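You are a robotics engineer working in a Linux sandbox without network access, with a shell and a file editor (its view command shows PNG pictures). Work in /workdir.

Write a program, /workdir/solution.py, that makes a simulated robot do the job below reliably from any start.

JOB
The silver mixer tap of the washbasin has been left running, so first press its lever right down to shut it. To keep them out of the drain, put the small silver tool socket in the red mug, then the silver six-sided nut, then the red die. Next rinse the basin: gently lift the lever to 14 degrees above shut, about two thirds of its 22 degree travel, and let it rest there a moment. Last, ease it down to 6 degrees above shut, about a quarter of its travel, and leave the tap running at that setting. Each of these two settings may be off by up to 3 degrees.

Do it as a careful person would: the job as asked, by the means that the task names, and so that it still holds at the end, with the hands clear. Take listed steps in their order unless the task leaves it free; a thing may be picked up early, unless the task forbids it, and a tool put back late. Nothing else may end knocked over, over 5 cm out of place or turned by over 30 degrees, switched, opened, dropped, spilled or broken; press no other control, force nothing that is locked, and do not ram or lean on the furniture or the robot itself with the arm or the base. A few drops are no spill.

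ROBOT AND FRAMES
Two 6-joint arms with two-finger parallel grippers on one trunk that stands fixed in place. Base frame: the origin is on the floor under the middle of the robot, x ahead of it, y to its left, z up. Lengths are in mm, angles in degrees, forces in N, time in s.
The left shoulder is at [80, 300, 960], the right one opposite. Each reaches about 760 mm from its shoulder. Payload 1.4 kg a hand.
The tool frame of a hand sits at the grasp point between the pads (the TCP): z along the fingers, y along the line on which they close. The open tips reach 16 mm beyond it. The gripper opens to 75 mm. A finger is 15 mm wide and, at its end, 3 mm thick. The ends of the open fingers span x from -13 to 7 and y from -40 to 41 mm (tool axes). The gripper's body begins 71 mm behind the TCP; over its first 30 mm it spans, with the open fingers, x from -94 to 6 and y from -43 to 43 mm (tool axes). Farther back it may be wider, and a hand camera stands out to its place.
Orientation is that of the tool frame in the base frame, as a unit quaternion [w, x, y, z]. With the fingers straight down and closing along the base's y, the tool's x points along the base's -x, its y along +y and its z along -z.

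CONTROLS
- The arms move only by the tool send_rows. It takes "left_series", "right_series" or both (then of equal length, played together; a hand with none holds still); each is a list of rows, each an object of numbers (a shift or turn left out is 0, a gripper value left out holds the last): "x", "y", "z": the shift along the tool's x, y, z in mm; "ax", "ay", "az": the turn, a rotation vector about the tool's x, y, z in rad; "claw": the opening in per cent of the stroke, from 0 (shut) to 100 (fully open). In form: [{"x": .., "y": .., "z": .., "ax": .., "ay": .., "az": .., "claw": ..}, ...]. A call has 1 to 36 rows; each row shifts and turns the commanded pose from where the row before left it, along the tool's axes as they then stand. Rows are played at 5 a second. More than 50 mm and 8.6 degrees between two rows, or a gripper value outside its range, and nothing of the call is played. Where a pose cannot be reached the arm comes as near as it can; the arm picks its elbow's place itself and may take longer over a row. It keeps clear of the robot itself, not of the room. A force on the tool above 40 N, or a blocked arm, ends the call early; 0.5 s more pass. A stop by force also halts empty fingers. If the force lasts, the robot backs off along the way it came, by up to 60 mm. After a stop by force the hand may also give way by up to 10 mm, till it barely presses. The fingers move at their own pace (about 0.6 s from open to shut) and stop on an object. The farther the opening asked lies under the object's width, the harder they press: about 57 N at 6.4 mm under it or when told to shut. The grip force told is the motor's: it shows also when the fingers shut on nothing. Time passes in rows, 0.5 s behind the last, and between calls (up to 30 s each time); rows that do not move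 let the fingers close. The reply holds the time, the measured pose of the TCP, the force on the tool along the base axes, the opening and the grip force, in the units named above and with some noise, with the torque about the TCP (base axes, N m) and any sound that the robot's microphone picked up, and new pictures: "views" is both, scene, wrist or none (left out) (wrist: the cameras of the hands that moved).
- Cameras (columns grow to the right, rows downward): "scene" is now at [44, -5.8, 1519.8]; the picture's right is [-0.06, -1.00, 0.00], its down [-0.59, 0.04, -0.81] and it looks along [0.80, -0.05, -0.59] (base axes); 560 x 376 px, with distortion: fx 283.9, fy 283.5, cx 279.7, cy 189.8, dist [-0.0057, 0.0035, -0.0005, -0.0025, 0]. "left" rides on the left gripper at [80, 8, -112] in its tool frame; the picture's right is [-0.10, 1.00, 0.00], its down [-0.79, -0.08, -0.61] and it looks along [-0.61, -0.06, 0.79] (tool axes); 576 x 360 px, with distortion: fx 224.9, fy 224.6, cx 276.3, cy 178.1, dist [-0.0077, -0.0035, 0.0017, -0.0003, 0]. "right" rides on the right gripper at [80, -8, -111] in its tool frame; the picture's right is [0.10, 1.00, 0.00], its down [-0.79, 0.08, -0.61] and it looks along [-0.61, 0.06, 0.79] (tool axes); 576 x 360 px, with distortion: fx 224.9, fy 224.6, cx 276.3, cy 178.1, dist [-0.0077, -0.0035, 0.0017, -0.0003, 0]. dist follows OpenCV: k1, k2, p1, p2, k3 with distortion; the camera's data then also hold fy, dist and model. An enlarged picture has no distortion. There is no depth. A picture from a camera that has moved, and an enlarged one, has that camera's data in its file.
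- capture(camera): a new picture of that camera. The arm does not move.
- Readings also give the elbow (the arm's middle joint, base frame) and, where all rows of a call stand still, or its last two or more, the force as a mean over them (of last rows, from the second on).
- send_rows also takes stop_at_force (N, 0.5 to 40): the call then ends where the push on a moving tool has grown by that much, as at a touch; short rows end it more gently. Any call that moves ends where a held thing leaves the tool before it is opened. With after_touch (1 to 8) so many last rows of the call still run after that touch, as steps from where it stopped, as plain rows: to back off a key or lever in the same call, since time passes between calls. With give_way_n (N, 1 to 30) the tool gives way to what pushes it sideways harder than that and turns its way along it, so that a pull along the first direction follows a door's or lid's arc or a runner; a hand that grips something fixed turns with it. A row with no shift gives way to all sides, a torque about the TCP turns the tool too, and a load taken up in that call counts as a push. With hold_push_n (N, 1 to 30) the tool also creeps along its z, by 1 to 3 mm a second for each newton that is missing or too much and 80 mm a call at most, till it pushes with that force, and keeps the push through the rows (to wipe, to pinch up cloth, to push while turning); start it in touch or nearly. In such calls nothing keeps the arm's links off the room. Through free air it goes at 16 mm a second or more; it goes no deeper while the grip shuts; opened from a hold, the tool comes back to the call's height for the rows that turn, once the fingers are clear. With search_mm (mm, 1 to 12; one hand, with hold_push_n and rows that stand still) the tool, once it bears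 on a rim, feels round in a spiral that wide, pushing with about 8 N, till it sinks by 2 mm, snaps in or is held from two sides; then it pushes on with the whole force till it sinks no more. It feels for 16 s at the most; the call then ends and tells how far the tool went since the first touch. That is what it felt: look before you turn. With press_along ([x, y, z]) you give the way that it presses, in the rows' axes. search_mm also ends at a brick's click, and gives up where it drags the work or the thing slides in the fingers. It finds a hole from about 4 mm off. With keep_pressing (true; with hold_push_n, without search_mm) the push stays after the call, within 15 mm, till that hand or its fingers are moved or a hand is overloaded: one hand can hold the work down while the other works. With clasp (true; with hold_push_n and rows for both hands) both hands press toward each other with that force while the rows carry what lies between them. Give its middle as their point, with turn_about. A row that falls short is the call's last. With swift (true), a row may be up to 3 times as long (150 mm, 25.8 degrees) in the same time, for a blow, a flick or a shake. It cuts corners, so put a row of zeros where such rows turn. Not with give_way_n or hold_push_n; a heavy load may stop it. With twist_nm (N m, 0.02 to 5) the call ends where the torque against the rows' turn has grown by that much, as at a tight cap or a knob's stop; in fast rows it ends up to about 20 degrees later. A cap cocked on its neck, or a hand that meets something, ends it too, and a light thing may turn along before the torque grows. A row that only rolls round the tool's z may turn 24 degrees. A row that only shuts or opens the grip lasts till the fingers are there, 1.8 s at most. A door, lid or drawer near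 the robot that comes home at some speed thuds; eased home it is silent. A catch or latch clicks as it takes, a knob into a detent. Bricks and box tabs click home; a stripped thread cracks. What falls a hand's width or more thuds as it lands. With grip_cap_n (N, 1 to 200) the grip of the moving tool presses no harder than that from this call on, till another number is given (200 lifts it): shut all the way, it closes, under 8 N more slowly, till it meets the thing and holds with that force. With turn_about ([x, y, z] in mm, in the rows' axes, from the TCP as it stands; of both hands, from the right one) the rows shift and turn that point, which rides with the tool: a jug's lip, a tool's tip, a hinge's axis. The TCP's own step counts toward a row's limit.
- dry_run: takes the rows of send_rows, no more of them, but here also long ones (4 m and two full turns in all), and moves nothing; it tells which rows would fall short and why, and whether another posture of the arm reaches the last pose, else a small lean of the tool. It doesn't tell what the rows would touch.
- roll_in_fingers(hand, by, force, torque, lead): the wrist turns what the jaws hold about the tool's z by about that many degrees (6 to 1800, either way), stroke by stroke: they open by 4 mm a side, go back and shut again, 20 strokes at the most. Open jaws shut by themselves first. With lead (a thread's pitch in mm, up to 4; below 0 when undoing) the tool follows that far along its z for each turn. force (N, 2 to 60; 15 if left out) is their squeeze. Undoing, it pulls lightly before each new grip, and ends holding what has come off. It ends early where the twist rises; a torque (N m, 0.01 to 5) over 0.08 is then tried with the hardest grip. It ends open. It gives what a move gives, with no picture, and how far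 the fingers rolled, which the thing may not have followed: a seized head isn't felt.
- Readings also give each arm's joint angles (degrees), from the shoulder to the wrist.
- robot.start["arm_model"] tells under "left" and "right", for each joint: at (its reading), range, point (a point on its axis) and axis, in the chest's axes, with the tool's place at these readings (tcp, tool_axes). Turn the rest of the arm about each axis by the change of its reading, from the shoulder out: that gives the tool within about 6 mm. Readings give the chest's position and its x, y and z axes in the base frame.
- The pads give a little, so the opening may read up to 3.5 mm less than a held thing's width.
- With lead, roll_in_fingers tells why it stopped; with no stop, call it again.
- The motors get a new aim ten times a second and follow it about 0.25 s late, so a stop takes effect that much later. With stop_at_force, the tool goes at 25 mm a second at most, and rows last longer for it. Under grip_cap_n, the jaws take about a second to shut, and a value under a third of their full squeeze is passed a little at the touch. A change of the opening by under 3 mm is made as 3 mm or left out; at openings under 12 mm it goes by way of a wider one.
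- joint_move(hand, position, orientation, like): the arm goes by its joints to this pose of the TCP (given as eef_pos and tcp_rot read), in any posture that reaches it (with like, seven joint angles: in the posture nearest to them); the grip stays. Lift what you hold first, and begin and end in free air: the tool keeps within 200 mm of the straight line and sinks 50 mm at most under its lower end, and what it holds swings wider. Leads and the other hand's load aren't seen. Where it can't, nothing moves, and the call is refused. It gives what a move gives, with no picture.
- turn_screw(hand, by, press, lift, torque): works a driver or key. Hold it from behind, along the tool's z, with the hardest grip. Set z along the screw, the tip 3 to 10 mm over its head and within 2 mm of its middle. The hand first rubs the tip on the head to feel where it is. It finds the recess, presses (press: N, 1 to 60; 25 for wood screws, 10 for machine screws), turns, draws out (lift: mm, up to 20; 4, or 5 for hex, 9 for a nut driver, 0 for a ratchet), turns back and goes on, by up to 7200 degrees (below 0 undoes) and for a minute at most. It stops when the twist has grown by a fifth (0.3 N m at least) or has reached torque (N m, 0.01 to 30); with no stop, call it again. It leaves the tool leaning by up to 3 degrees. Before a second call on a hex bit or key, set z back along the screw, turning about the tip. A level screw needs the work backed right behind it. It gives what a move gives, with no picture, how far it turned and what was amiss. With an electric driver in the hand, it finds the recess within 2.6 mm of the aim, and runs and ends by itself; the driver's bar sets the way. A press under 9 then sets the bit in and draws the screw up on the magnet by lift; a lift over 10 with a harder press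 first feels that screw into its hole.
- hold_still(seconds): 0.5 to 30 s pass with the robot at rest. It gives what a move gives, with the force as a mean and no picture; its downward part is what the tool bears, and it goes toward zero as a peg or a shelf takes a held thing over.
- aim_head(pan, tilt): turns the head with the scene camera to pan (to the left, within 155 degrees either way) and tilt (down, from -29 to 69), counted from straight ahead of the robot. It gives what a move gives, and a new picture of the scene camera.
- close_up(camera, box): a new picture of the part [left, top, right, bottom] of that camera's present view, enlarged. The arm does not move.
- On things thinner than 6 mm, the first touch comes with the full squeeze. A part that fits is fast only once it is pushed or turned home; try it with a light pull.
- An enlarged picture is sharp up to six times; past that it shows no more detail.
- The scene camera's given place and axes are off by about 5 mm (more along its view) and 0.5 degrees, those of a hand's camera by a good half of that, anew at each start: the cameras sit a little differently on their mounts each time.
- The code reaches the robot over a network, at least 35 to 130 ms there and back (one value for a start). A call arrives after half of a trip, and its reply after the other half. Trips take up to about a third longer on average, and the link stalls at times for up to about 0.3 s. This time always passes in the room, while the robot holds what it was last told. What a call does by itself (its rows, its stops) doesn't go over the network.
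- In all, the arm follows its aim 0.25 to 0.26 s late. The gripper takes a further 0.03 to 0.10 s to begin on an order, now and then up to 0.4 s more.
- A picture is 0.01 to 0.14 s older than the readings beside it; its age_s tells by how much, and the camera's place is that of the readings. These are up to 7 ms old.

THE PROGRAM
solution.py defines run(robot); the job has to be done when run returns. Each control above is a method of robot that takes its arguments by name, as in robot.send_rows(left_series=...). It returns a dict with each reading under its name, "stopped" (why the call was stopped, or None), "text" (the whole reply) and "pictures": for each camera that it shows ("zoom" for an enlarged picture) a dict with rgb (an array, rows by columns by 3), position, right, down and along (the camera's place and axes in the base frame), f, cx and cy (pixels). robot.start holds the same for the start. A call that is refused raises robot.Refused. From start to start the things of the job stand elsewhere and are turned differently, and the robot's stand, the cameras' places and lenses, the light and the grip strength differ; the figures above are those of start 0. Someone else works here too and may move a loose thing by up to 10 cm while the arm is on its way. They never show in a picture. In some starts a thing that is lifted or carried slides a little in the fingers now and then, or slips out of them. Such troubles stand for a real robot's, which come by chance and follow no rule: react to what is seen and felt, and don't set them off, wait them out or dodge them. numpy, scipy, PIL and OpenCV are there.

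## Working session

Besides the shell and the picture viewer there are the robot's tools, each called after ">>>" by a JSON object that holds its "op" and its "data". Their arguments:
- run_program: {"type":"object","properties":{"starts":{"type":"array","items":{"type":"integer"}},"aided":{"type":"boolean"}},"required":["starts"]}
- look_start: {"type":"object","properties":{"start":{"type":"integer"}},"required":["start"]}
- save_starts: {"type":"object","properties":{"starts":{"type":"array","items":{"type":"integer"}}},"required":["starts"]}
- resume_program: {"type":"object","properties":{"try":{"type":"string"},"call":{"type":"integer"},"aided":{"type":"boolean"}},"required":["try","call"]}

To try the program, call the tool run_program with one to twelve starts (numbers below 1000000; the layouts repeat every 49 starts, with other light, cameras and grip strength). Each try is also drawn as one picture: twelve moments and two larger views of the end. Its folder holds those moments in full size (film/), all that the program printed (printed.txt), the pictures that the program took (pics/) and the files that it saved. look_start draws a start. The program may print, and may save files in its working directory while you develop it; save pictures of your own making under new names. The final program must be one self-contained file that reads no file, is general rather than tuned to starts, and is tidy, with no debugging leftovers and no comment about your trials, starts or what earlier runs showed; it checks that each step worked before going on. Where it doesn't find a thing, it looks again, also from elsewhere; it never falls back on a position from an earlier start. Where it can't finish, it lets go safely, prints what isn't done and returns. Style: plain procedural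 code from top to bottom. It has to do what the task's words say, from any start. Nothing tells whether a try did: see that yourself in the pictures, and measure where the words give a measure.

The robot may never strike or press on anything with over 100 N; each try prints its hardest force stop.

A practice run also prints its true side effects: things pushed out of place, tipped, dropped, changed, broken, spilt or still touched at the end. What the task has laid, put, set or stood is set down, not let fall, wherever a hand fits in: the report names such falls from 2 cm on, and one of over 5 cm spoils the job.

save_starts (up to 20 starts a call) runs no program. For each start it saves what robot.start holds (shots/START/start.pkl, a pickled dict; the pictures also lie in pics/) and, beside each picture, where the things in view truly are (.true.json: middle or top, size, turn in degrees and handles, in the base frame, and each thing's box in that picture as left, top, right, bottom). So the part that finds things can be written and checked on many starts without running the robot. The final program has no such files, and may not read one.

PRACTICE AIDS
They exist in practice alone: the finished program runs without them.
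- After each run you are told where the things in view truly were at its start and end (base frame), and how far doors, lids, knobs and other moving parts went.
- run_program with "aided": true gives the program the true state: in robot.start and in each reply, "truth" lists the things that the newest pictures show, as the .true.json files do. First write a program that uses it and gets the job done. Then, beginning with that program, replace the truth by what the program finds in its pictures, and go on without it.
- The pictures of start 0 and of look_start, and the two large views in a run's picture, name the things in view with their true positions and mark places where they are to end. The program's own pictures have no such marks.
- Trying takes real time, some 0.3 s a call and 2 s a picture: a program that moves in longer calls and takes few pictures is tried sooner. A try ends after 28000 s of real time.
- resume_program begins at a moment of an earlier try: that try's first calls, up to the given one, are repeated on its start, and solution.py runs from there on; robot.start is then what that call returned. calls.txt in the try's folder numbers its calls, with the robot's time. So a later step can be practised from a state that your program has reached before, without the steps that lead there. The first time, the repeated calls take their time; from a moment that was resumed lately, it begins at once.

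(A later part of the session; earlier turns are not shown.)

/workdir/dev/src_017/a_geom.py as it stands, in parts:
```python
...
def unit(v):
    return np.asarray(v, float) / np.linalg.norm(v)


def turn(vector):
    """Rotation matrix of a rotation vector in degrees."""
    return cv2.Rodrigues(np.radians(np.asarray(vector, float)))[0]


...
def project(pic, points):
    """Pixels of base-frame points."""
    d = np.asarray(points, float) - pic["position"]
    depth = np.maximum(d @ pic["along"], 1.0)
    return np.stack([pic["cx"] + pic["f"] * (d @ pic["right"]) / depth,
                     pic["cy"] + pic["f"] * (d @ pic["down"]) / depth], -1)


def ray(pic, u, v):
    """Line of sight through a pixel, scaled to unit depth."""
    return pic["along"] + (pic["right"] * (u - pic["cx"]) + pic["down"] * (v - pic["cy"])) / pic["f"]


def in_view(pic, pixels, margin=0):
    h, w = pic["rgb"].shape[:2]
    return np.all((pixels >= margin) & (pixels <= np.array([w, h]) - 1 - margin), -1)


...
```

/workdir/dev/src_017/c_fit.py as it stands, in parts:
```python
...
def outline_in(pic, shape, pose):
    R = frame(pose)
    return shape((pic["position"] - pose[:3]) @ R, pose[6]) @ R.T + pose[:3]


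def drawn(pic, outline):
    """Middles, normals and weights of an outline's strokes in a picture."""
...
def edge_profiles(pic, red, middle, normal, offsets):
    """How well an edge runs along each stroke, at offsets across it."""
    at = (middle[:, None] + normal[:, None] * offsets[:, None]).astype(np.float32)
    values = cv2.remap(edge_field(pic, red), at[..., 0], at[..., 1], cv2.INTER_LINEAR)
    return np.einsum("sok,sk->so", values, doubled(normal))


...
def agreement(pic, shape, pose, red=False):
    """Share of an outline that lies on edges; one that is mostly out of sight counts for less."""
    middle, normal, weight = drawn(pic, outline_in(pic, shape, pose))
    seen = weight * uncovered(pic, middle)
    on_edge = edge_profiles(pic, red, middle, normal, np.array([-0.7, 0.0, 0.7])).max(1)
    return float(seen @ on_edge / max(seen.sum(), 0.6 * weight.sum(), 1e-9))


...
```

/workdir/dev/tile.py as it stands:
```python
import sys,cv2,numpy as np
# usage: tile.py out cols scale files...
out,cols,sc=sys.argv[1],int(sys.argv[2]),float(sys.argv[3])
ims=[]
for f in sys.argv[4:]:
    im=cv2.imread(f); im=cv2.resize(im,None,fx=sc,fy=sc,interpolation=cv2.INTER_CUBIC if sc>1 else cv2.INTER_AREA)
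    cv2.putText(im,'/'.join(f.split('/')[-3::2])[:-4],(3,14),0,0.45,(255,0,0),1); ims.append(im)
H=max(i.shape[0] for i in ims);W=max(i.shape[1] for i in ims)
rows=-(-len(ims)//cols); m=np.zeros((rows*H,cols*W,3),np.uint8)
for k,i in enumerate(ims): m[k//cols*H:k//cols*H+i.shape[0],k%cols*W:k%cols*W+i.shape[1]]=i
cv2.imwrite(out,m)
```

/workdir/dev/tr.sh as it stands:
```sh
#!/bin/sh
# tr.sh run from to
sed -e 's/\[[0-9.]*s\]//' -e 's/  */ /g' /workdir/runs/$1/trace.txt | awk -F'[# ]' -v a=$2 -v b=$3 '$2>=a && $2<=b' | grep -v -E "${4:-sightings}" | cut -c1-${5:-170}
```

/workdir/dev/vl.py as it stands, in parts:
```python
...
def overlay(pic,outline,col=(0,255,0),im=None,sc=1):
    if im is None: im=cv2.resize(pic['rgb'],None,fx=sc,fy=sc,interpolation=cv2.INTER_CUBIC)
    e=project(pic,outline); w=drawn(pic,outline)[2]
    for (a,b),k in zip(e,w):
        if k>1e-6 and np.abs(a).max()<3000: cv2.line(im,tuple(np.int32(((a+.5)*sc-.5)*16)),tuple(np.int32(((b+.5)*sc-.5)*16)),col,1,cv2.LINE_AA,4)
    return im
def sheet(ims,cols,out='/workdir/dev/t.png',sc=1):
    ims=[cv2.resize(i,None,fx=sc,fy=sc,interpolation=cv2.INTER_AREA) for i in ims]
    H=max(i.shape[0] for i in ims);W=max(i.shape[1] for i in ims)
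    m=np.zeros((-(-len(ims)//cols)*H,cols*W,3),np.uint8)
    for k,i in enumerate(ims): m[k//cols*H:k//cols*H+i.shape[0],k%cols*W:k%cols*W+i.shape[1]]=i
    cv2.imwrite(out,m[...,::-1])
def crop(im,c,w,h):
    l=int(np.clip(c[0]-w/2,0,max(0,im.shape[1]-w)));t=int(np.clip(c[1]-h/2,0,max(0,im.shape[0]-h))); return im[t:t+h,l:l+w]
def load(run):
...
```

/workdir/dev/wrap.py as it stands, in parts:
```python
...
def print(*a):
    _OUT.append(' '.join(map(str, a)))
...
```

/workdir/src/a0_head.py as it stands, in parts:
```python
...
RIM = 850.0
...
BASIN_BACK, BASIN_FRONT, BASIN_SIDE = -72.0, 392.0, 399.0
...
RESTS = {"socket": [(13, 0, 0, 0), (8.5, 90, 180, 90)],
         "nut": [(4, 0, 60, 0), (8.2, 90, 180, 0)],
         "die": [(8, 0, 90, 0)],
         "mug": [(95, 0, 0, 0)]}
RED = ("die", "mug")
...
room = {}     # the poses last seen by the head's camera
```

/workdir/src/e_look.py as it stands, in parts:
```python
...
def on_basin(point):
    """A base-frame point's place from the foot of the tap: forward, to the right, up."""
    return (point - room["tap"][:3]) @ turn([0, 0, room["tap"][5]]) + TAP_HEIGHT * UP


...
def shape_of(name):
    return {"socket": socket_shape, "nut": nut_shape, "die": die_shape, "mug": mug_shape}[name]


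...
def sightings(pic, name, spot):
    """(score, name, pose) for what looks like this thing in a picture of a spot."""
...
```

View /workdir/dev/t.png

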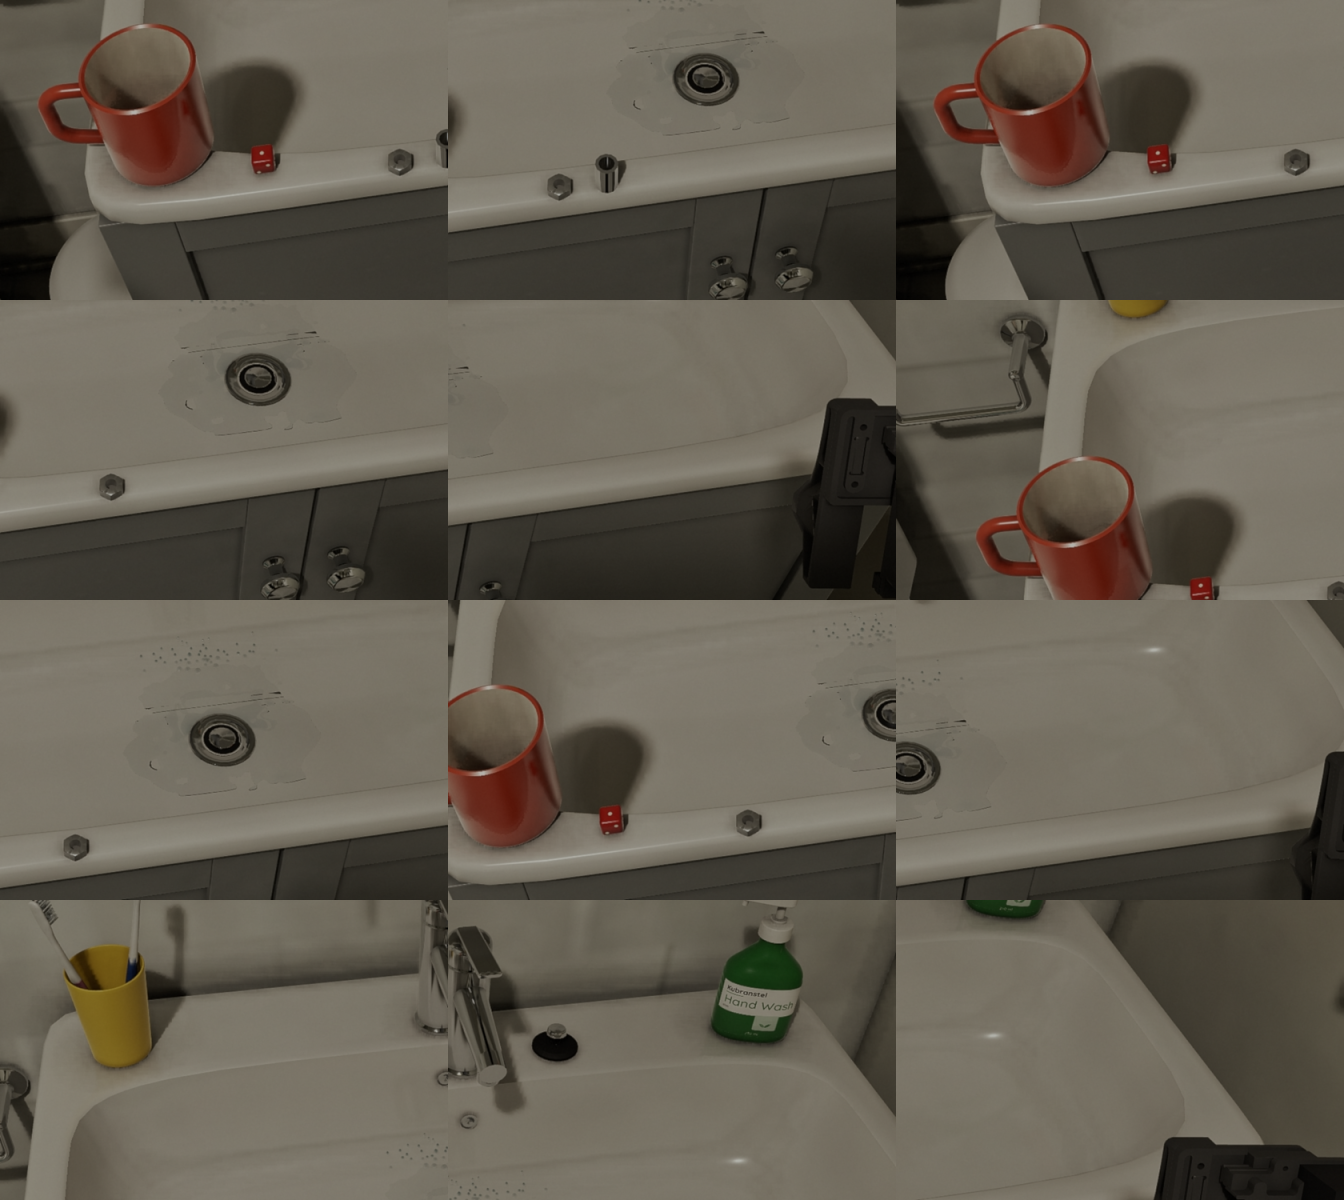

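```bash
cd /workdir && cat > dev/s3.py <<'EOF'
exec(open('/workdir/dev/vl.py').read())
D=pickle.load(open('/workdir/dev/surv.pkl','rb'))
_surface=surface
def surface(points,margin=0.0):
    return np.where(on_basin(points)[...,0]>BASIN_BACK-margin,_surface(points,margin),0.0)
C=[]
for k,d in enumerate(D):
    if k%2!=int(sys.argv[1]): continue
    room.clear(); room['tap']=d['tap']; room['empty places']=[]
    t=d['T']['mug']; c=np.array(t['centre']); dd=unit((np.array(t['handles'][0])-c)*[1,1,0]); room['mug']=np.r_[(c-19.5*dd)[:2],945,0,0,0,0]
    pic=dict(d['pic']); s=ray(pic,280,188); spot=pic['position']+s*(RIM-pic['position'][2])/s[2]
    for name in ('socket','nut','die'):
        for score,_,pose in sightings(pic,name,spot):
            if score<0.38: continue
            on=[n for n in ('socket','nut','die') if n not in d['gone'] and np.linalg.norm(project(pic,d['T'][n]['centre'])-project(pic,pose[:3]))<28]
            C.append(dict(k=k,name=name,score=score,pose=pose,on=on[0] if on else None,at=on_basin(pose[:3])))
pickle.dump(C,open(f'/workdir/dev/cand{sys.argv[1]}.pkl','wb'))
EOF
time (python dev/s3.py 0 & python dev/s3.py 1; wait)
```

```text
Traceback (most recent call last):
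  File "/workdir/dev/s3.py", line 15, in <module>
    on=[n for n in ('socket','nut','die') if n not in d['gone'] and np.linalg.norm(project(pic,d['T'][n]['centre'])-project(pic,pose[:3]))<28]
                                                                                               ~~~~~~^^^
KeyError: 'nut'
Traceback (most recent call last):
  File "/workdir/dev/s3.py", line 15, in <module>
    on=[n for n in ('socket','nut','die') if n not in d['gone'] and np.linalg.norm(project(pic,d['T'][n]['centre'])-project(pic,pose[:3]))<28]
                                                                                               ~~~~~~^^^
KeyError: 'nut'

real	0m2.092s
user	0m3.384s
sys	0m0.287s
```

```bash
cd /workdir && python - <<'EOF'
exec(open('/workdir/dev/vl.py').read())
import re
D=pickle.load(open('/workdir/dev/surv.pkl','rb'))
for d in D:
    n=int(d['run'].split('start')[1])
    for f in glob.glob(f'/workdir/shots/{n}/pics/*.true.json'):
        j=json.load(open(f)); j=j if isinstance(j,list) else j.get('things',j)
        for t in j:
            nm={'dice':'die'}.get(t['name'],t['name'])
            if nm in RESTS: d['T'].setdefault(nm,t)
    for nm in RESTS:
        if nm not in d['T']:
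            tr=open(f"/workdir/runs/{d['run']}/trace.txt").read()
            m=[x for x in re.findall(r'survey .*?'+nm+r' (\d\.\d+) \[(.*?)\]',tr)]
            p=np.median([np.array(x[1].split(),float)[:3] for x in m[:3]],0); d['T'][nm]={'centre':list(p)}; print(d['run'],nm,p) if d['i']<50 else 0
pickle.dump(D,open('/workdir/dev/surv.pkl','wb'))
EOF
time (python dev/s3.py 0 & python dev/s3.py 1; wait)
```

```text
numpy/_core/fromnumeric.py:3860: RuntimeWarning: Mean of empty slice.
  return _methods._mean(a, axis=axis, dtype=dtype,
numpy/_core/_methods.py:144: RuntimeWarning: invalid value encountered in scalar divide
  ret = ret.dtype.type(ret / rcount)
Traceback (most recent call last):
  File "<stdin>", line 15, in <module>
TypeError: 'numpy.float64' object is not iterable
Traceback (most recent call last):
  File "/workdir/dev/s3.py", line 15, in <module>
    on=[n for n in ('socket','nut','die') if n not in d['gone'] and np.linalg.norm(project(pic,d['T'][n]['centre'])-project(pic,pose[:3]))<28]
                                                                                               ~~~~~~^^^
KeyError: 'nut'
Traceback (most recent call last):
  File "/workdir/dev/s3.py", line 15, in <module>
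    on=[n for n in ('socket','nut','die') if n not in d['gone'] and np.linalg.norm(project(pic,d['T'][n]['centre'])-project(pic,pose[:3]))<28]
                                                                                               ~~~~~~^^^
KeyError: 'nut'

real	0m2.052s
user	0m3.407s
sys	0m0.271s
```

```bash
cd /workdir && python - <<'EOF' 2>&1 | tail -12
exec(open('/workdir/dev/vl.py').read())
import re
D=pickle.load(open('/workdir/dev/surv.pkl','rb'))
keep=[]
for d in D:
    n=int(d['run'].split('start')[1])
    for f in glob.glob(f'/workdir/shots/{n}/pics/*.true.json'):
        j=json.load(open(f)); j=j if isinstance(j,list) else j.get('things',j)
        for t in j:
            nm={'dice':'die'}.get(t['name'],t['name'])
            if nm in RESTS: d['T'].setdefault(nm,t)
    for nm in RESTS:
        if nm not in d['T']:
            tr=open(f"/workdir/runs/{d['run']}/trace.txt").read()
            m=re.findall(r'survey .*?'+nm+r' (\d\.\d+ )?\[(.*?)\]',tr)
            if m:
                p=np.median([np.array(x[1].split(),float)[:3] for x in m[:3]],0); d['T'][nm]={'centre':list(p)}
                if d['i']<50: print(d['run'],nm,p)
    if len(d['T'])==4: keep.append(d)
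print(len(keep))
pickle.dump(keep,open('/workdir/dev/surv.pkl','wb'))
EOF
time (python dev/s3.py 0 & python dev/s3.py 1; wait)
```

```text
016_start3 nut [ 510.1 -173.4  854. ]
366
real	1m20.574s
user	2m38.105s
sys	0m1.522s
```

```bash
cd /workdir && cat > dev/s4.py <<'EOF'
exec(open('/workdir/dev/vl.py').read())
D=pickle.load(open('/workdir/dev/surv.pkl','rb'))
C=pickle.load(open('/workdir/dev/cand0.pkl','rb'))+pickle.load(open('/workdir/dev/cand1.pkl','rb'))
C.sort(key=lambda c:c['k'])
last=None
for c in C:
    if c['k']!=last: pic=dict(D[c['k']]['pic']); last=c['k']; L=np.log(pic['rgb'].astype(np.float32)+10)
    shape=shape_of(c['name']); red=c['name']=='die'
    middle,normal,weight=drawn(pic,outline_in(pic,shape,c['pose']))
    on=edge_profiles(pic,red,middle,normal,np.array([-.7,0,.7])).max(1)
    cen=project(pic,c['pose'][:3]); ang=np.arctan2(*(middle-cen).T)
    sec=[]
    for a in np.arange(8)*np.pi/4:
        w=weight*np.maximum(np.cos(ang-a),0)**2; sec.append(w@on/max(w.sum(),1e-9))
    c['even']=min(sec)
    m=np.zeros(L.shape[:2],np.uint8); cv2.fillConvexPoly(m,cv2.convexHull(np.int32(np.round(middle[weight>0]))),1)
    mm=pic['f']/np.linalg.norm(c['pose'][:3]-pic['position'])
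    dist=cv2.distanceTransform(1-m,cv2.DIST_L2,3)/mm
    ring=(dist>2)&(dist<7)
    if m.sum()<20 or ring.sum()<20: c['in']=c['ring']=c['red']=c['dark']=0; continue
    bg=np.percentile(L[ring],60,axis=0); diff=np.abs(L-bg).max(2)
    c['in']=np.minimum(diff[m>0]/0.3,1).mean(); c['ring']=np.minimum(diff[ring]/0.3,1).mean()
    c['red']=np.percentile((L[...,0]-L[...,1])[m>0],70)-(bg[0]-bg[1]); c['dark']=(bg.mean()-L[m>0].mean())
    c['cut']=not in_view(pic,middle,2).all()
pickle.dump(C,open('/workdir/dev/cand.pkl','wb'))
EOF
python dev/s4.py; cat > dev/s5.py <<'EOF'
import pickle,numpy as np
np.set_printoptions(precision=2,suppress=True,linewidth=200)
C=pickle.load(open('/workdir/dev/cand.pkl','rb'))
for name in ('socket','nut','die'):
    best={}
    for c in C:
        if c['name']==name and c['on']==name and not c.get('cut',1) and c['pose'][6]<1 and c['pose'][2]>850 and c['score']>best.get(c['k'],{'score':0})['score']: best[c['k']]=c
    groups={'true':list(best.values()),'clutter':[c for c in C if c['name']==name and c['on'] is None and c['score']>0.45]}
    for o in ('socket','nut','die'):
        if o!=name: groups['on '+o]=[c for c in C if c['name']==name and c['on']==o and c['score']>0.45]
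    for g,cs in groups.items():
        if cs: print(name,g,len(cs)); [print('   ',f.ljust(6),np.percentile([c[f] if f!='out' else c['in']-c['ring'] for c in cs],[0,3,20,50,80,97,100])) for f in ('score','even','in','ring','out','red','dark')]
EOF
python dev/s5.py
```

```text
socket true 33
    score  [0.57 0.61 0.62 0.65 0.68 0.7  0.7 ]
    even   [0.2  0.25 0.32 0.39 0.45 0.52 0.58]
    in     [0.65 0.68 0.7  0.77 0.8  0.83 0.84]
    ring   [0.1  0.12 0.14 0.19 0.21 0.25 0.27]
    out    [0.53 0.53 0.55 0.56 0.6  0.65 0.69]
    red    [0.   0.01 0.01 0.02 0.02 0.04 0.04]
    dark   [0.52 0.52 0.62 0.63 0.7  0.8  0.81]
socket clutter 196
    score  [0.45 0.45 0.46 0.48 0.52 0.6  0.64]
    even   [-0.07 -0.02  0.02  0.14  0.3   0.42  0.43]
    in     [0.25 0.3  0.65 0.85 0.97 0.99 1.  ]
    ring   [0.08 0.44 0.6  0.75 0.83 0.96 0.99]
    out    [-0.56 -0.27 -0.07  0.06  0.21  0.47  0.64]
    red    [-0.67 -0.59 -0.01  0.01  0.02  0.37  0.48]
    dark   [-0.69 -0.6  -0.    0.25  0.49  0.86  0.95]
socket on nut 1
    score  [0.45 0.45 0.45 0.45 0.45 0.45 0.45]
    even   [0.09 0.09 0.09 0.09 0.09 0.09 0.09]
    in     [0.69 0.69 0.69 0.69 0.69 0.69 0.69]
    ring   [0.2 0.2 0.2 0.2 0.2 0.2 0.2]
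    out    [0.49 0.49 0.49 0.49 0.49 0.49 0.49]
    red    [0.01 0.01 0.01 0.01 0.01 0.01 0.01]
    dark   [0.34 0.34 0.34 0.34 0.34 0.34 0.34]
nut true 106
    score  [0.57 0.59 0.63 0.66 0.68 0.72 0.74]
    even   [0.36 0.43 0.47 0.52 0.56 0.62 0.62]
    in     [0.88 0.92 0.95 0.96 0.97 0.98 0.98]
    ring   [0.11 0.11 0.13 0.15 0.22 0.42 0.54]
    out    [0.38 0.46 0.76 0.81 0.83 0.84 0.85]
    red    [0.   0.   0.01 0.02 0.03 0.04 0.05]
    dark   [0.37 0.44 0.47 0.52 0.55 0.6  0.63]
nut clutter 383
    score  [0.45 0.45 0.46 0.48 0.51 0.61 0.69]
    even   [-0.23 -0.09  0.01  0.17  0.28  0.37  0.43]
    in     [0.2  0.32 0.61 0.78 0.97 1.   1.  ]
    ring   [0.09 0.13 0.36 0.57 0.73 0.85 0.99]
    out    [-0.32 -0.24  0.01  0.17  0.42  0.62  0.68]
    red    [-0.66 -0.43  0.    0.01  0.03  0.05  0.58]
    dark   [-0.33 -0.09  0.14  0.29  0.58  0.83  1.05]
nut on socket 46
    score  [0.45 0.45 0.47 0.5  0.58 0.64 0.66]
    even   [0.04 0.16 0.21 0.29 0.35 0.42 0.45]
    in     [0.63 0.64 0.73 0.94 0.97 0.98 0.98]
    ring   [0.11 0.13 0.16 0.3  0.48 0.6  0.63]
    out    [0.04 0.06 0.28 0.65 0.77 0.82 0.83]
    red    [-0.    0.    0.01  0.02  0.03  0.05  0.05]
    dark   [0.39 0.49 0.59 0.93 1.06 1.15 1.21]
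nut on die 2
    score  [0.46 0.46 0.46 0.47 0.47 0.48 0.48]
    even   [0.01 0.01 0.02 0.04 0.05 0.06 0.06]
    in     [0.95 0.95 0.95 0.96 0.96 0.96 0.96]
    ring   [0.8  0.8  0.81 0.81 0.82 0.82 0.82]
    out    [0.15 0.15 0.15 0.15 0.15 0.15 0.15]
    red    [0.   0.01 0.01 0.01 0.01 0.02 0.02]
    dark   [0.48 0.48 0.48 0.49 0.49 0.49 0.49]
die true 145
    score  [0.67 0.68 0.73 0.8  0.83 0.85 0.86]
    even   [0.45 0.5  0.54 0.63 0.71 0.73 0.74]
    in     [0.97 0.97 0.98 0.98 0.99 0.99 1.  ]
    ring   [0.16 0.2  0.26 0.53 0.61 0.8  0.82]
    out    [0.15 0.19 0.37 0.46 0.71 0.78 0.83]
    red    [1.13 1.16 1.24 1.28 1.36 1.4  1.41]
    dark   [0.57 0.62 0.77 0.84 0.96 0.98 1.  ]
die clutter 2
    score  [0.55 0.55 0.55 0.55 0.55 0.55 0.55]
    even   [-0.02 -0.02 -0.02 -0.02 -0.02 -0.02 -0.02]
    in     [0.91 0.91 0.91 0.92 0.92 0.92 0.92]
    ring   [0.62 0.62 0.62 0.62 0.62 0.62 0.62]
    out    [0.29 0.29 0.29 0.3  0.3  0.3  0.3 ]
    red    [0.52 0.52 0.52 0.52 0.52 0.53 0.53]
    dark   [0.37 0.37 0.37 0.37 0.38 0.38 0.38]
```

```bash
cd /workdir && cat > dev/s6.py <<'EOF'
exec(open('/workdir/dev/vl.py').read())
D=pickle.load(open('/workdir/dev/surv.pkl','rb')); C=pickle.load(open('/workdir/dev/cand.pkl','rb'))
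C=[c for c in C if 'cut' in c and c['name']!='die']
for c in C: c['s']=c['score']+0.3*(c['in']-c['ring'])
def tile(c):
    pic=dict(D[c['k']]['pic']); cen=project(pic,c['pose'][:3])
    im=overlay(pic,outline_in(pic,shape_of(c['name']),c['pose']),sc=2); im=crop(im,cen*2,160,140).copy()
    cv2.putText(im,f"{c['name'][:3]} {c['score']:.2f} {c['in']-c['ring']:.2f} {c['even']:.2f}",(2,12),0,.42,(255,255,0),1)
    cv2.putText(im,f"{D[c['k']]['run'][9:]} {c['at'][0]:.0f} {c['at'][1]:.0f} {c['at'][2]:.0f}",(2,135),0,.42,(255,255,0),1); return im
def uniq(cs,n):
    out=[]
    for c in cs:
        if sum(o['name']==c['name'] and np.linalg.norm(o['at']-c['at'])<20 for o in out)<1: out.append(c)
    return out[:n]
a=uniq(sorted([c for c in C if c['on'] is None],key=lambda c:-c['s']),16)
b=uniq(sorted([c for c in C if c['on'] not in (None,c['name'])],key=lambda c:-c['s']),8)
best={}
for c in C:
    if c['on']==c['name'] and not c['cut'] and c['s']>best.get((c['k'],c['name']),{'s':0})['s']: best[c['k'],c['name']]=c
t=uniq(sorted(best.values(),key=lambda c:c['s']),8)
sheet([tile(c) for c in a+b+t],8)
EOF
python dev/s6.py
```

```text
(no output)
```

View /workdir/dev/t.png

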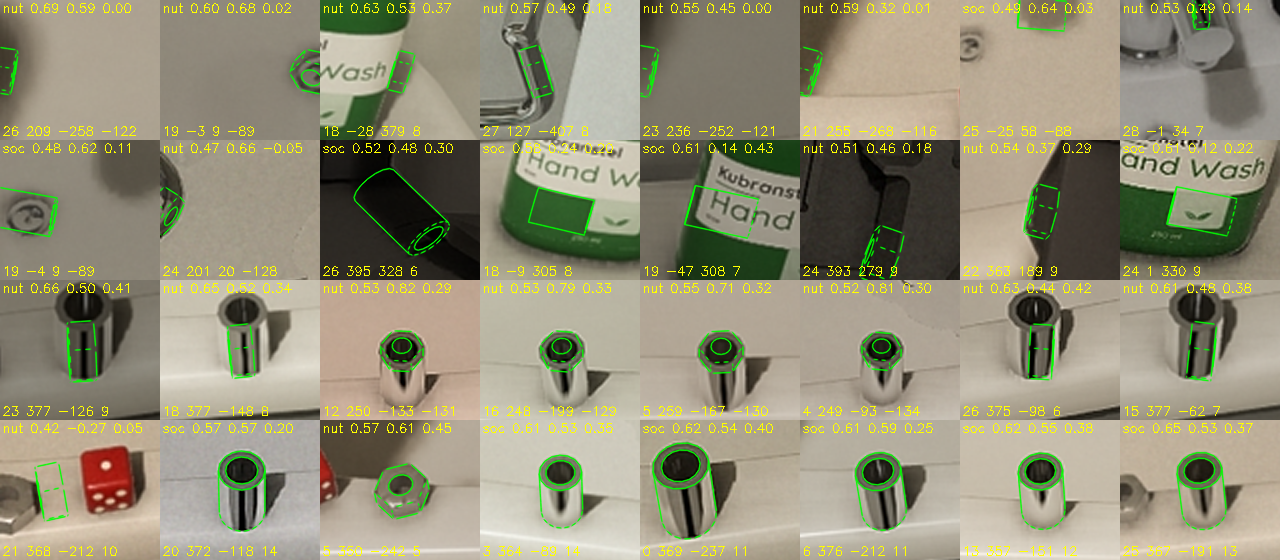

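```bash
cd /workdir && python dev/tile.py dev/t.png 3 0.75 runs/018_start19/dbg_13[1-9].jpg runs/018_start26/dbg_11[0-7].jpg; ls runs/018_start19/dbg_13[1-9].jpg runs/018_start26/dbg_11[0-7].jpg; dev/tr.sh 018_start19 129 141; dev/tr.sh 018_start26 104 118
```

```text
runs/018_start19/dbg_131.jpg
runs/018_start19/dbg_134.jpg
runs/018_start19/dbg_139.jpg
runs/018_start26/dbg_111.jpg
runs/018_start26/dbg_113.jpg
runs/018_start26/dbg_115.jpg
runs/018_start26/dbg_117.jpg
#129 t128 survey mug 0.75 [507.7 211.1 945.7 -0.3 0. ] err [nan nan nan] at [ 330.4 -340.9] | die 0.77 [491.5 149.1 858. 4.2 0. ] err [nan nan nan] at [ 350.3 -280. ] 
#129 t128 plan_grasp die left dir 0 swing 19 tilt 0 lean 0 gap 14 
#130 t140 go left [491.6 148.3 990. ] err [-2.3 -1.4 -3. ] lean 9 q4 43 F [-5.2, 3.0, -2.4] 
#131 t140 thing_from_hand die [ 8.1 5.3 -2.2 -0.2 0.3 -0.9 0. ] in tool [ 15.3 -6.7 130.7] w 34.1 s0.61 
#132 t142 go left [499.8 153.6 990. ] err [-1.4 -2. -1.8] lean 9 q4 41 F [-3.1, 0.4, 0.1] 
#133 t143 go left [499.8 153.6 928.9] err [ 0.6 -1.6 1.5] lean 3 q4 41 F [-2.9, 0.9, 1.3] 
#134 t143 thing_from_hand die None in tool None w 34.1 s0.28 
#134 t143 hover_over ==> False 
#135 t145 go left [500.4 152. 990. ] err [-3.4 1.2 1.2] lean 7 q4 41 F [-1.1, 0.7, -2.7] 
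#136 t149 go left [ 339.5 376.9 1010. ] err [-0.4 -0. 2.8] lean 0 q4 143 F [0.9, -0.5, 1.5] 
#137 t149 survey mug 0.75 [507.8 211. 945.6 -0.3 0. ] err [nan nan nan] at [ 330.4 -340.9] | die 0.67 [491.5 149.1 858. 4.3 0. ] err [nan nan nan] at [ 350.3 -280. ] 
#137 t149 plan_grasp die left dir 0 swing 19 tilt 0 lean 0 gap 19 
#138 t154 go left [491.4 148.3 990. ] err [-1.3 -0.9 -2.2] lean 7 q4 46 F [-10.6, 6.0, -5.9] 
#139 t154 thing_from_hand die None in tool None w 34.1 s0.39 
#139 t154 hover_over ==> False 
#140 t156 go left [490.1 147.4 990. ] err [ 0.3 -0.2 -2.5] lean 0 q4 46 F [-1.0, 1.5, -1.4] 
#141 t160 go left [ 339.5 376.9 1010. ] err [ 0.2 -0.4 2.3] lean 1 q4 143 F [0.0, -0.3, 0.0] 
#104 t90 survey mug 0.74 [544.6 91.9 945.8 -0.5 0. ] err [nan nan nan] at [ 323.9 -345.3] | nut 0.64 [506.2 -58.6 854. -2.8 -0. ] err [nan nan nan] at [ 361.2 -194.6] | d
#104 t90 plan_grasp nut left dir -32 swing 7 tilt 30 lean 0 gap 31 
#105 t116 go left [447. -21.9 990. ] err [ 1.6 -0.6 -0.8] lean 0 q4 57 F [-8.6, 8.7, -5.0] 
#106 t116 thing_from_hand nut [-15.2 -0.4 8. 0.1 0.5 -9.8 0. ] in tool [ 15. -8.2 137.8] w 34.2 s0.65 
#107 t117 go left [487. -56.5 990. ] err [ 2.3 -0.9 -0.9] lean 2 q4 28 F [-4.6, 3.9, -1.3] 
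#108 t118 go left [487. -56.5 940. ] err [ 0.4 -1. -0.8] lean 0 q4 42 F [7.5, -4.7, 1.5] 
#109 t118 thing_from_hand nut [-31.1 -10.7 54.1 -0.6 -1.2 -13.9 -0. ] in tool [ 19.2 -16.4 24.9] w 34.2 s0.46 
#110 t120 go left [471.1 -66.8 953. ] err [-0.1 -0.6 -1.2] lean 1 q4 40 F [9.3, -7.7, 1.3] 
#111 t120 thing_from_hand nut [-39. -20.1 61.1 -1.4 -1.5 -14.8 -0. ] in tool [ 15.7 -11.6 33.3] w 34.2 s0.44 
#112 t122 go left [463.2 -76.2 960. ] err [ 0.2 -0.3 -3.6] lean 0 q4 36 F [1.7, -2.3, 0.9] 
#113 t122 thing_from_hand nut [-45.6 -25.5 64.5 -1.1 -0.9 -13.5 -0. ] in tool [17.5 -7.9 33.7] w 34.2 s0.45 
#114 t123 go left [456.5 -81.6 963.5] err [ 0.3 -0.6 7.3] lean 0 q4 35 F [-7.6, 8.9, -4.5] 
#115 t123 thing_from_hand nut [-48.7 -30.1 71.3 -1.4 -1.7 -17.6 -0. ] in tool [19.6 -5. 41.3] w 34.2 s0.45 
#116 t125 go left [453.5 -86.2 932.1] err [-0.2 0.2 -2.1] lean 1 q4 47 F [6.3, -5.5, 2.8] 
#117 t125 thing_from_hand nut None in tool None w 34.2 s0.21 
#117 t125 pick_up ==> False 
#118 t126 go left [453.3 -86. 990. ] err [0.4 0.3 1.5] lean 3 q4 28 F [-4.7, 5.5, -1.5] 
```

View /workdir/dev/t.png

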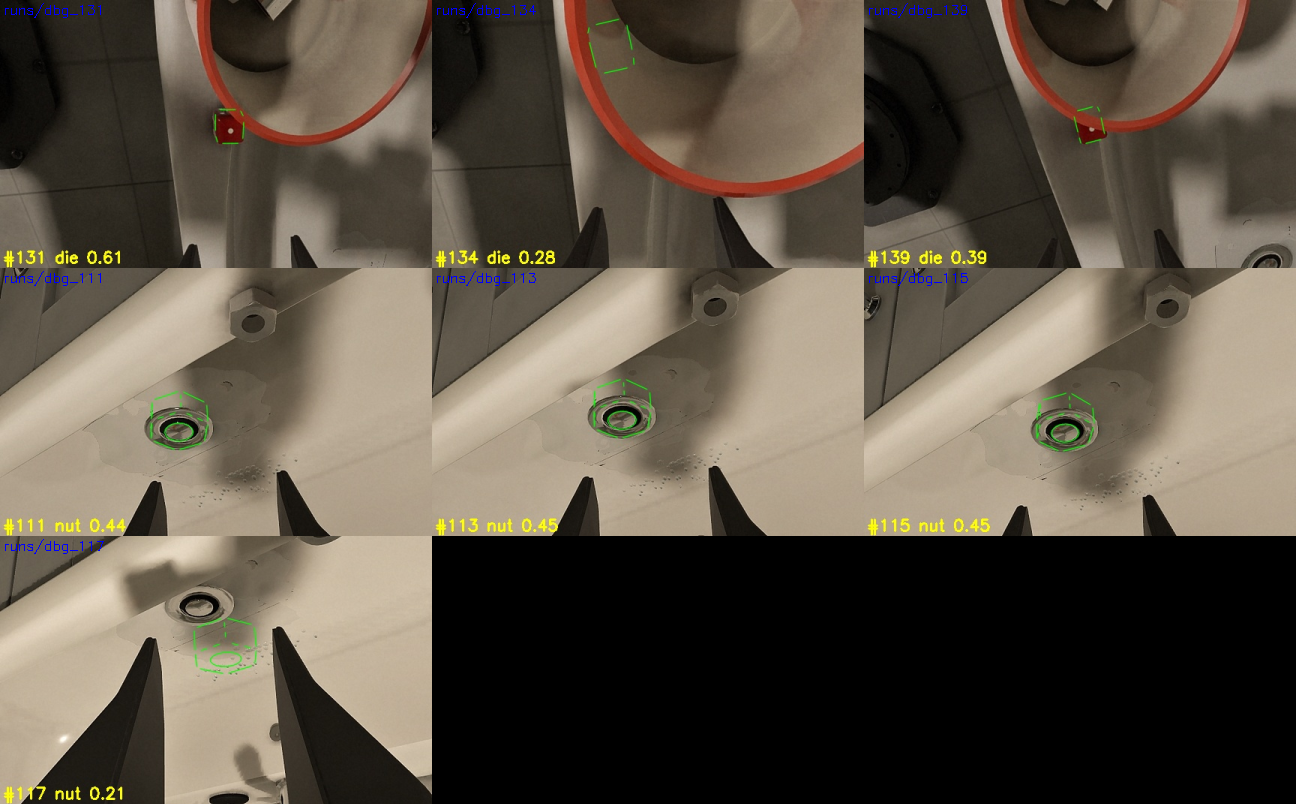

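```bash
cd /workdir && cat > dev/replay.py <<'EOF'
# replay logged runs with their own program and dump what thing_from_hand saw
import sys,pickle,copy,os,glob,numpy as np
out=[]
for r in sys.argv[2:]:
    L=pickle.load(open(r+'/log.pkl','rb')); src=open(r+'/solution.py').read().split('# ======================= development')[0]
    G={}; exec(compile(src,'s','exec'),G)
    class Done(Exception): pass
    class Rb:
        start=L[0][2]; n=0; Refused=Done
        def __getattr__(s,name):
            def f(**k):
                s.n+=1
                if s.n>=len(L) or L[s.n][0]!=name: print('diverged',r,s.n); raise Done
                return L[s.n][2]
            return f
    rb=Rb(); real=G['thing_from_hand']; hv=G['hand_view']; last={}
    def hand_view(*a): last['pic']=hv(*a); return last['pic']
    def tfh(robot,hand,name,expected,within):
        o=real(robot,hand,name,expected,within)
        pic={k:v for k,v in last['pic'].items() if isinstance(k,str)}
        out.append(dict(run=r.split('/')[-1],i=rb.n,pic=pic,hand=hand,name=name,expected=expected.copy(),within=within,room=copy.deepcopy(G['room']),old=o,tool=G['tool_pose'](hand),width=G['now'][hand+'_gripper_width']))
        return o
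    G['hand_view']=hand_view; G['thing_from_hand']=tfh
    def stop(*a): raise Done
    G['rinse']=stop
    try: G['run'](rb)
    except Done: pass
    print(r,len(out),flush=True)
pickle.dump(out,open(sys.argv[1],'wb'))
EOF
ls -d runs/017* runs/018* > /tmp/l.txt; time (python dev/replay.py dev/hv0.pkl $(sed -n '1~2p' /tmp/l.txt) & python dev/replay.py dev/hv1.pkl $(sed -n '2~2p' /tmp/l.txt); wait) 2>&1 | grep -E "diverged|real|Error|rror"; ls -la dev/hv*.pkl
```

```text
-rw-r--r-- 1 agent agent 223028401 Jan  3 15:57 dev/hv0.pkl
-rw-r--r-- 1 agent agent 190814472 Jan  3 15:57 dev/hv1.pkl
real	4m47.130s
user	8m54.915s
sys	0m1.599s
```

```bash
cd /workdir && cat > dev/hv.py <<'EOF'
exec(open('/workdir/dev/vl.py').read())
H=pickle.load(open('/workdir/dev/hv0.pkl','rb'))+pickle.load(open('/workdir/dev/hv1.pkl','rb'))
for h in H:
    n=int(h['run'].split('start')[1]); r=h['room'][h['name']]
    b=(r[:3]-h['room']['tap'][:3])@turn([0,0,h['room']['tap'][5]])
    h['real']=h['name']=='mug' or (340<b[0]<382 and -290<b[1]<-30 and r[6]==0 and r[2]>850)
def tile(h,pose,label,w=200,hh=170):
    pic=dict(h['pic']); cen=project(pic,pose[:3]); mm=pic['f']/np.linalg.norm(pose[:3]-pic['position'])
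    sc=(0.9 if h['name']=='mug' else 2.6)/mm
    im=crop(overlay(pic,outline_in(pic,shape_of(h['name']),pose),sc=sc),cen*sc,w,hh).copy()
    cv2.putText(im,label,(2,12),0,.42,(255,255,0),1); cv2.putText(im,f"{h['run'][1:3]}/{h['run'][9:]} #{h['i']} w{h['within']}",(2,im.shape[0]-5),0,.42,(255,255,0),1); return im
EOF
cat > dev/h2.py <<'EOF'
exec(open('/workdir/dev/hv.py').read())
np.set_printoptions(precision=2)
for h in H:
    h['s']=0 if h['old'] is None else agreement(dict(h['pic']),shape_of(h['name']),h['old'],h['name'] in RED)
for name in RESTS:
    for w in sorted({h['within'] for h in H if h['name']==name},reverse=True):
        hs=[h for h in H if h['name']==name and h['within']==w and h['real']]
        d=np.array([h['old'][:3]-h['expected'][:3] for h in hs if h['old'] is not None])
        print(name,w,len(hs),np.percentile([h['s'] for h in hs],[0,5,10,25,50,100]),'shift',np.percentile(np.linalg.norm(d,axis=1),[50,90,95,100]).round(),'z',np.percentile(d[:,2],[0,5,95,100]).round())
print('false',sorted(round(h['s'],2) for h in H if not h['real']))
low=sorted([h for h in H if h['real'] and h['old'] is not None],key=lambda h:h['s'])[:18]
sheet([tile(h,h['old'],f"{h['name']} {h['s']:.2f}") for h in low],6)
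EOF
python dev/h2.py
```

```text
Traceback (most recent call last):
  File "/workdir/dev/h2.py", line 9, in <module>
    print(name,w,len(hs),np.percentile([h['s'] for h in hs],[0,5,10,25,50,100]),'shift',np.percentile(np.linalg.norm(d,axis=1),[50,90,95,100]).round(),'z',np.percentile(d[:,2],[0,5,95,100]).round())
                         ~~~~~~~~~~~~~^^^^^^^^^^^^^^^^^^^^^^^^^^^^^^^^^^^^^^^^^
IndexError: index -1 is out of bounds for axis 0 with size 0
```

View /workdir/dev/t.png

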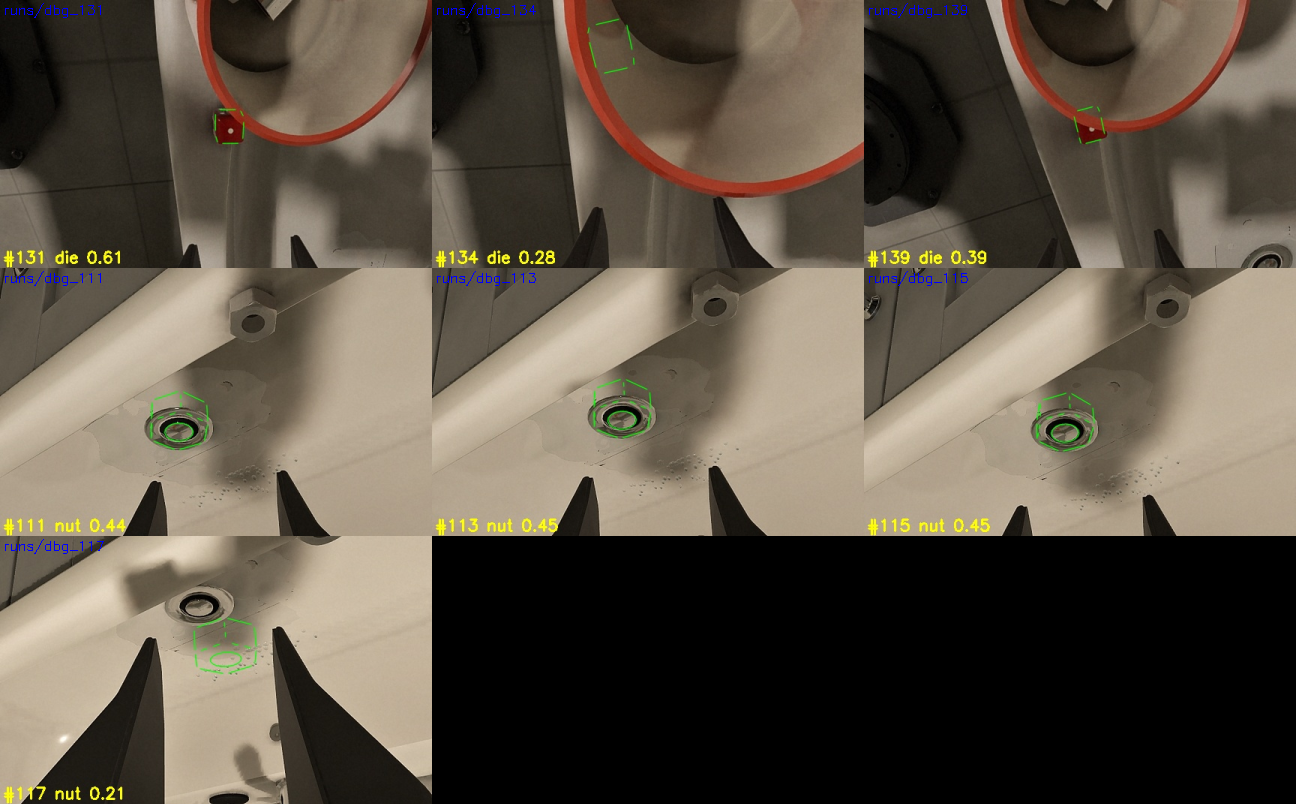

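```bash
cd /workdir && sed -i 's/r\[6\]==0/r[6]<1/' dev/hv.py && python dev/h2.py 2>&1 | tail -20
```

```text
socket 60 12 [0.58 0.58 0.59 0.62 0.63 0.74] shift [16. 21. 24. 28.] z [-15. -13.  12.  12.]
socket 35 32 [0.   0.   0.   0.61 0.64 0.77] shift [ 9. 15. 16. 16.] z [-5. -5.  8.  8.]
socket 14 28 [0.53 0.58 0.61 0.62 0.64 0.75] shift [2. 4. 4. 7.] z [-3. -2.  1.  3.]
socket 10 51 [0.57 0.63 0.64 0.67 0.68 0.78] shift [ 2.  5.  7. 12.] z [-2. -2.  3.  4.]
nut 60 13 [0.57 0.58 0.59 0.64 0.68 0.81] shift [16. 22. 23. 25.] z [-17. -13.  20.  20.]
nut 35 24 [0.46 0.57 0.58 0.61 0.66 0.77] shift [ 7. 10. 11. 50.] z [-7. -6.  8. 46.]
nut 14 27 [0.44 0.45 0.49 0.58 0.65 0.77] shift [ 2.  8.  9. 14.] z [-5. -4.  6.  7.]
nut 10 27 [0.   0.57 0.58 0.67 0.71 0.78] shift [1. 4. 4. 4.] z [-4. -2.  0.  1.]
die 60 8 [0.   0.22 0.43 0.77 0.88 0.92] shift [18. 24. 24. 25.] z [-12. -12.   3.   6.]
die 35 17 [0.   0.66 0.83 0.85 0.87 0.9 ] shift [11. 16. 16. 17.] z [-5. -2. 10. 10.]
die 14 19 [0.74 0.75 0.77 0.81 0.82 0.91] shift [ 3.  6.  8. 11.] z [-6. -3.  1.  3.]
die 10 16 [0.67 0.7  0.72 0.73 0.78 0.86] shift [2. 4. 5. 5.] z [-3. -3.  1.  3.]
mug 55 30 [0.65 0.67 0.69 0.7  0.74 0.8 ] shift [11. 17. 22. 23.] z [-4. -4. 12. 13.]
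mug 40 30 [0.63 0.64 0.67 0.68 0.7  0.74] shift [ 8. 13. 13. 13.] z [-6. -6. 10. 11.]
mug 14 60 [0.61 0.63 0.65 0.67 0.69 0.78] shift [ 3.  6. 10. 12.] z [-7. -6.  1.  2.]
mug 10 60 [0.58 0.59 0.59 0.61 0.64 0.72] shift [2. 7. 8. 9.] z [-4. -2.  2.  3.]
false [0, 0, 0, 0, 0, 0, 0, 0, 0, 0, 0, 0, 0.4, 0.44, 0.45, 0.45, 0.45, 0.47, 0.47, 0.48, 0.48, 0.49, 0.49, 0.49, 0.49, 0.5, 0.5, 0.5, 0.5, 0.5, 0.5, 0.51, 0.52, 0.52, 0.52, 0.52, 0.54, 0.55, 0.56, 0.57, 0.58, 0.58, 0.59, 0.59, 0.64, 0.66, 0.66]
```

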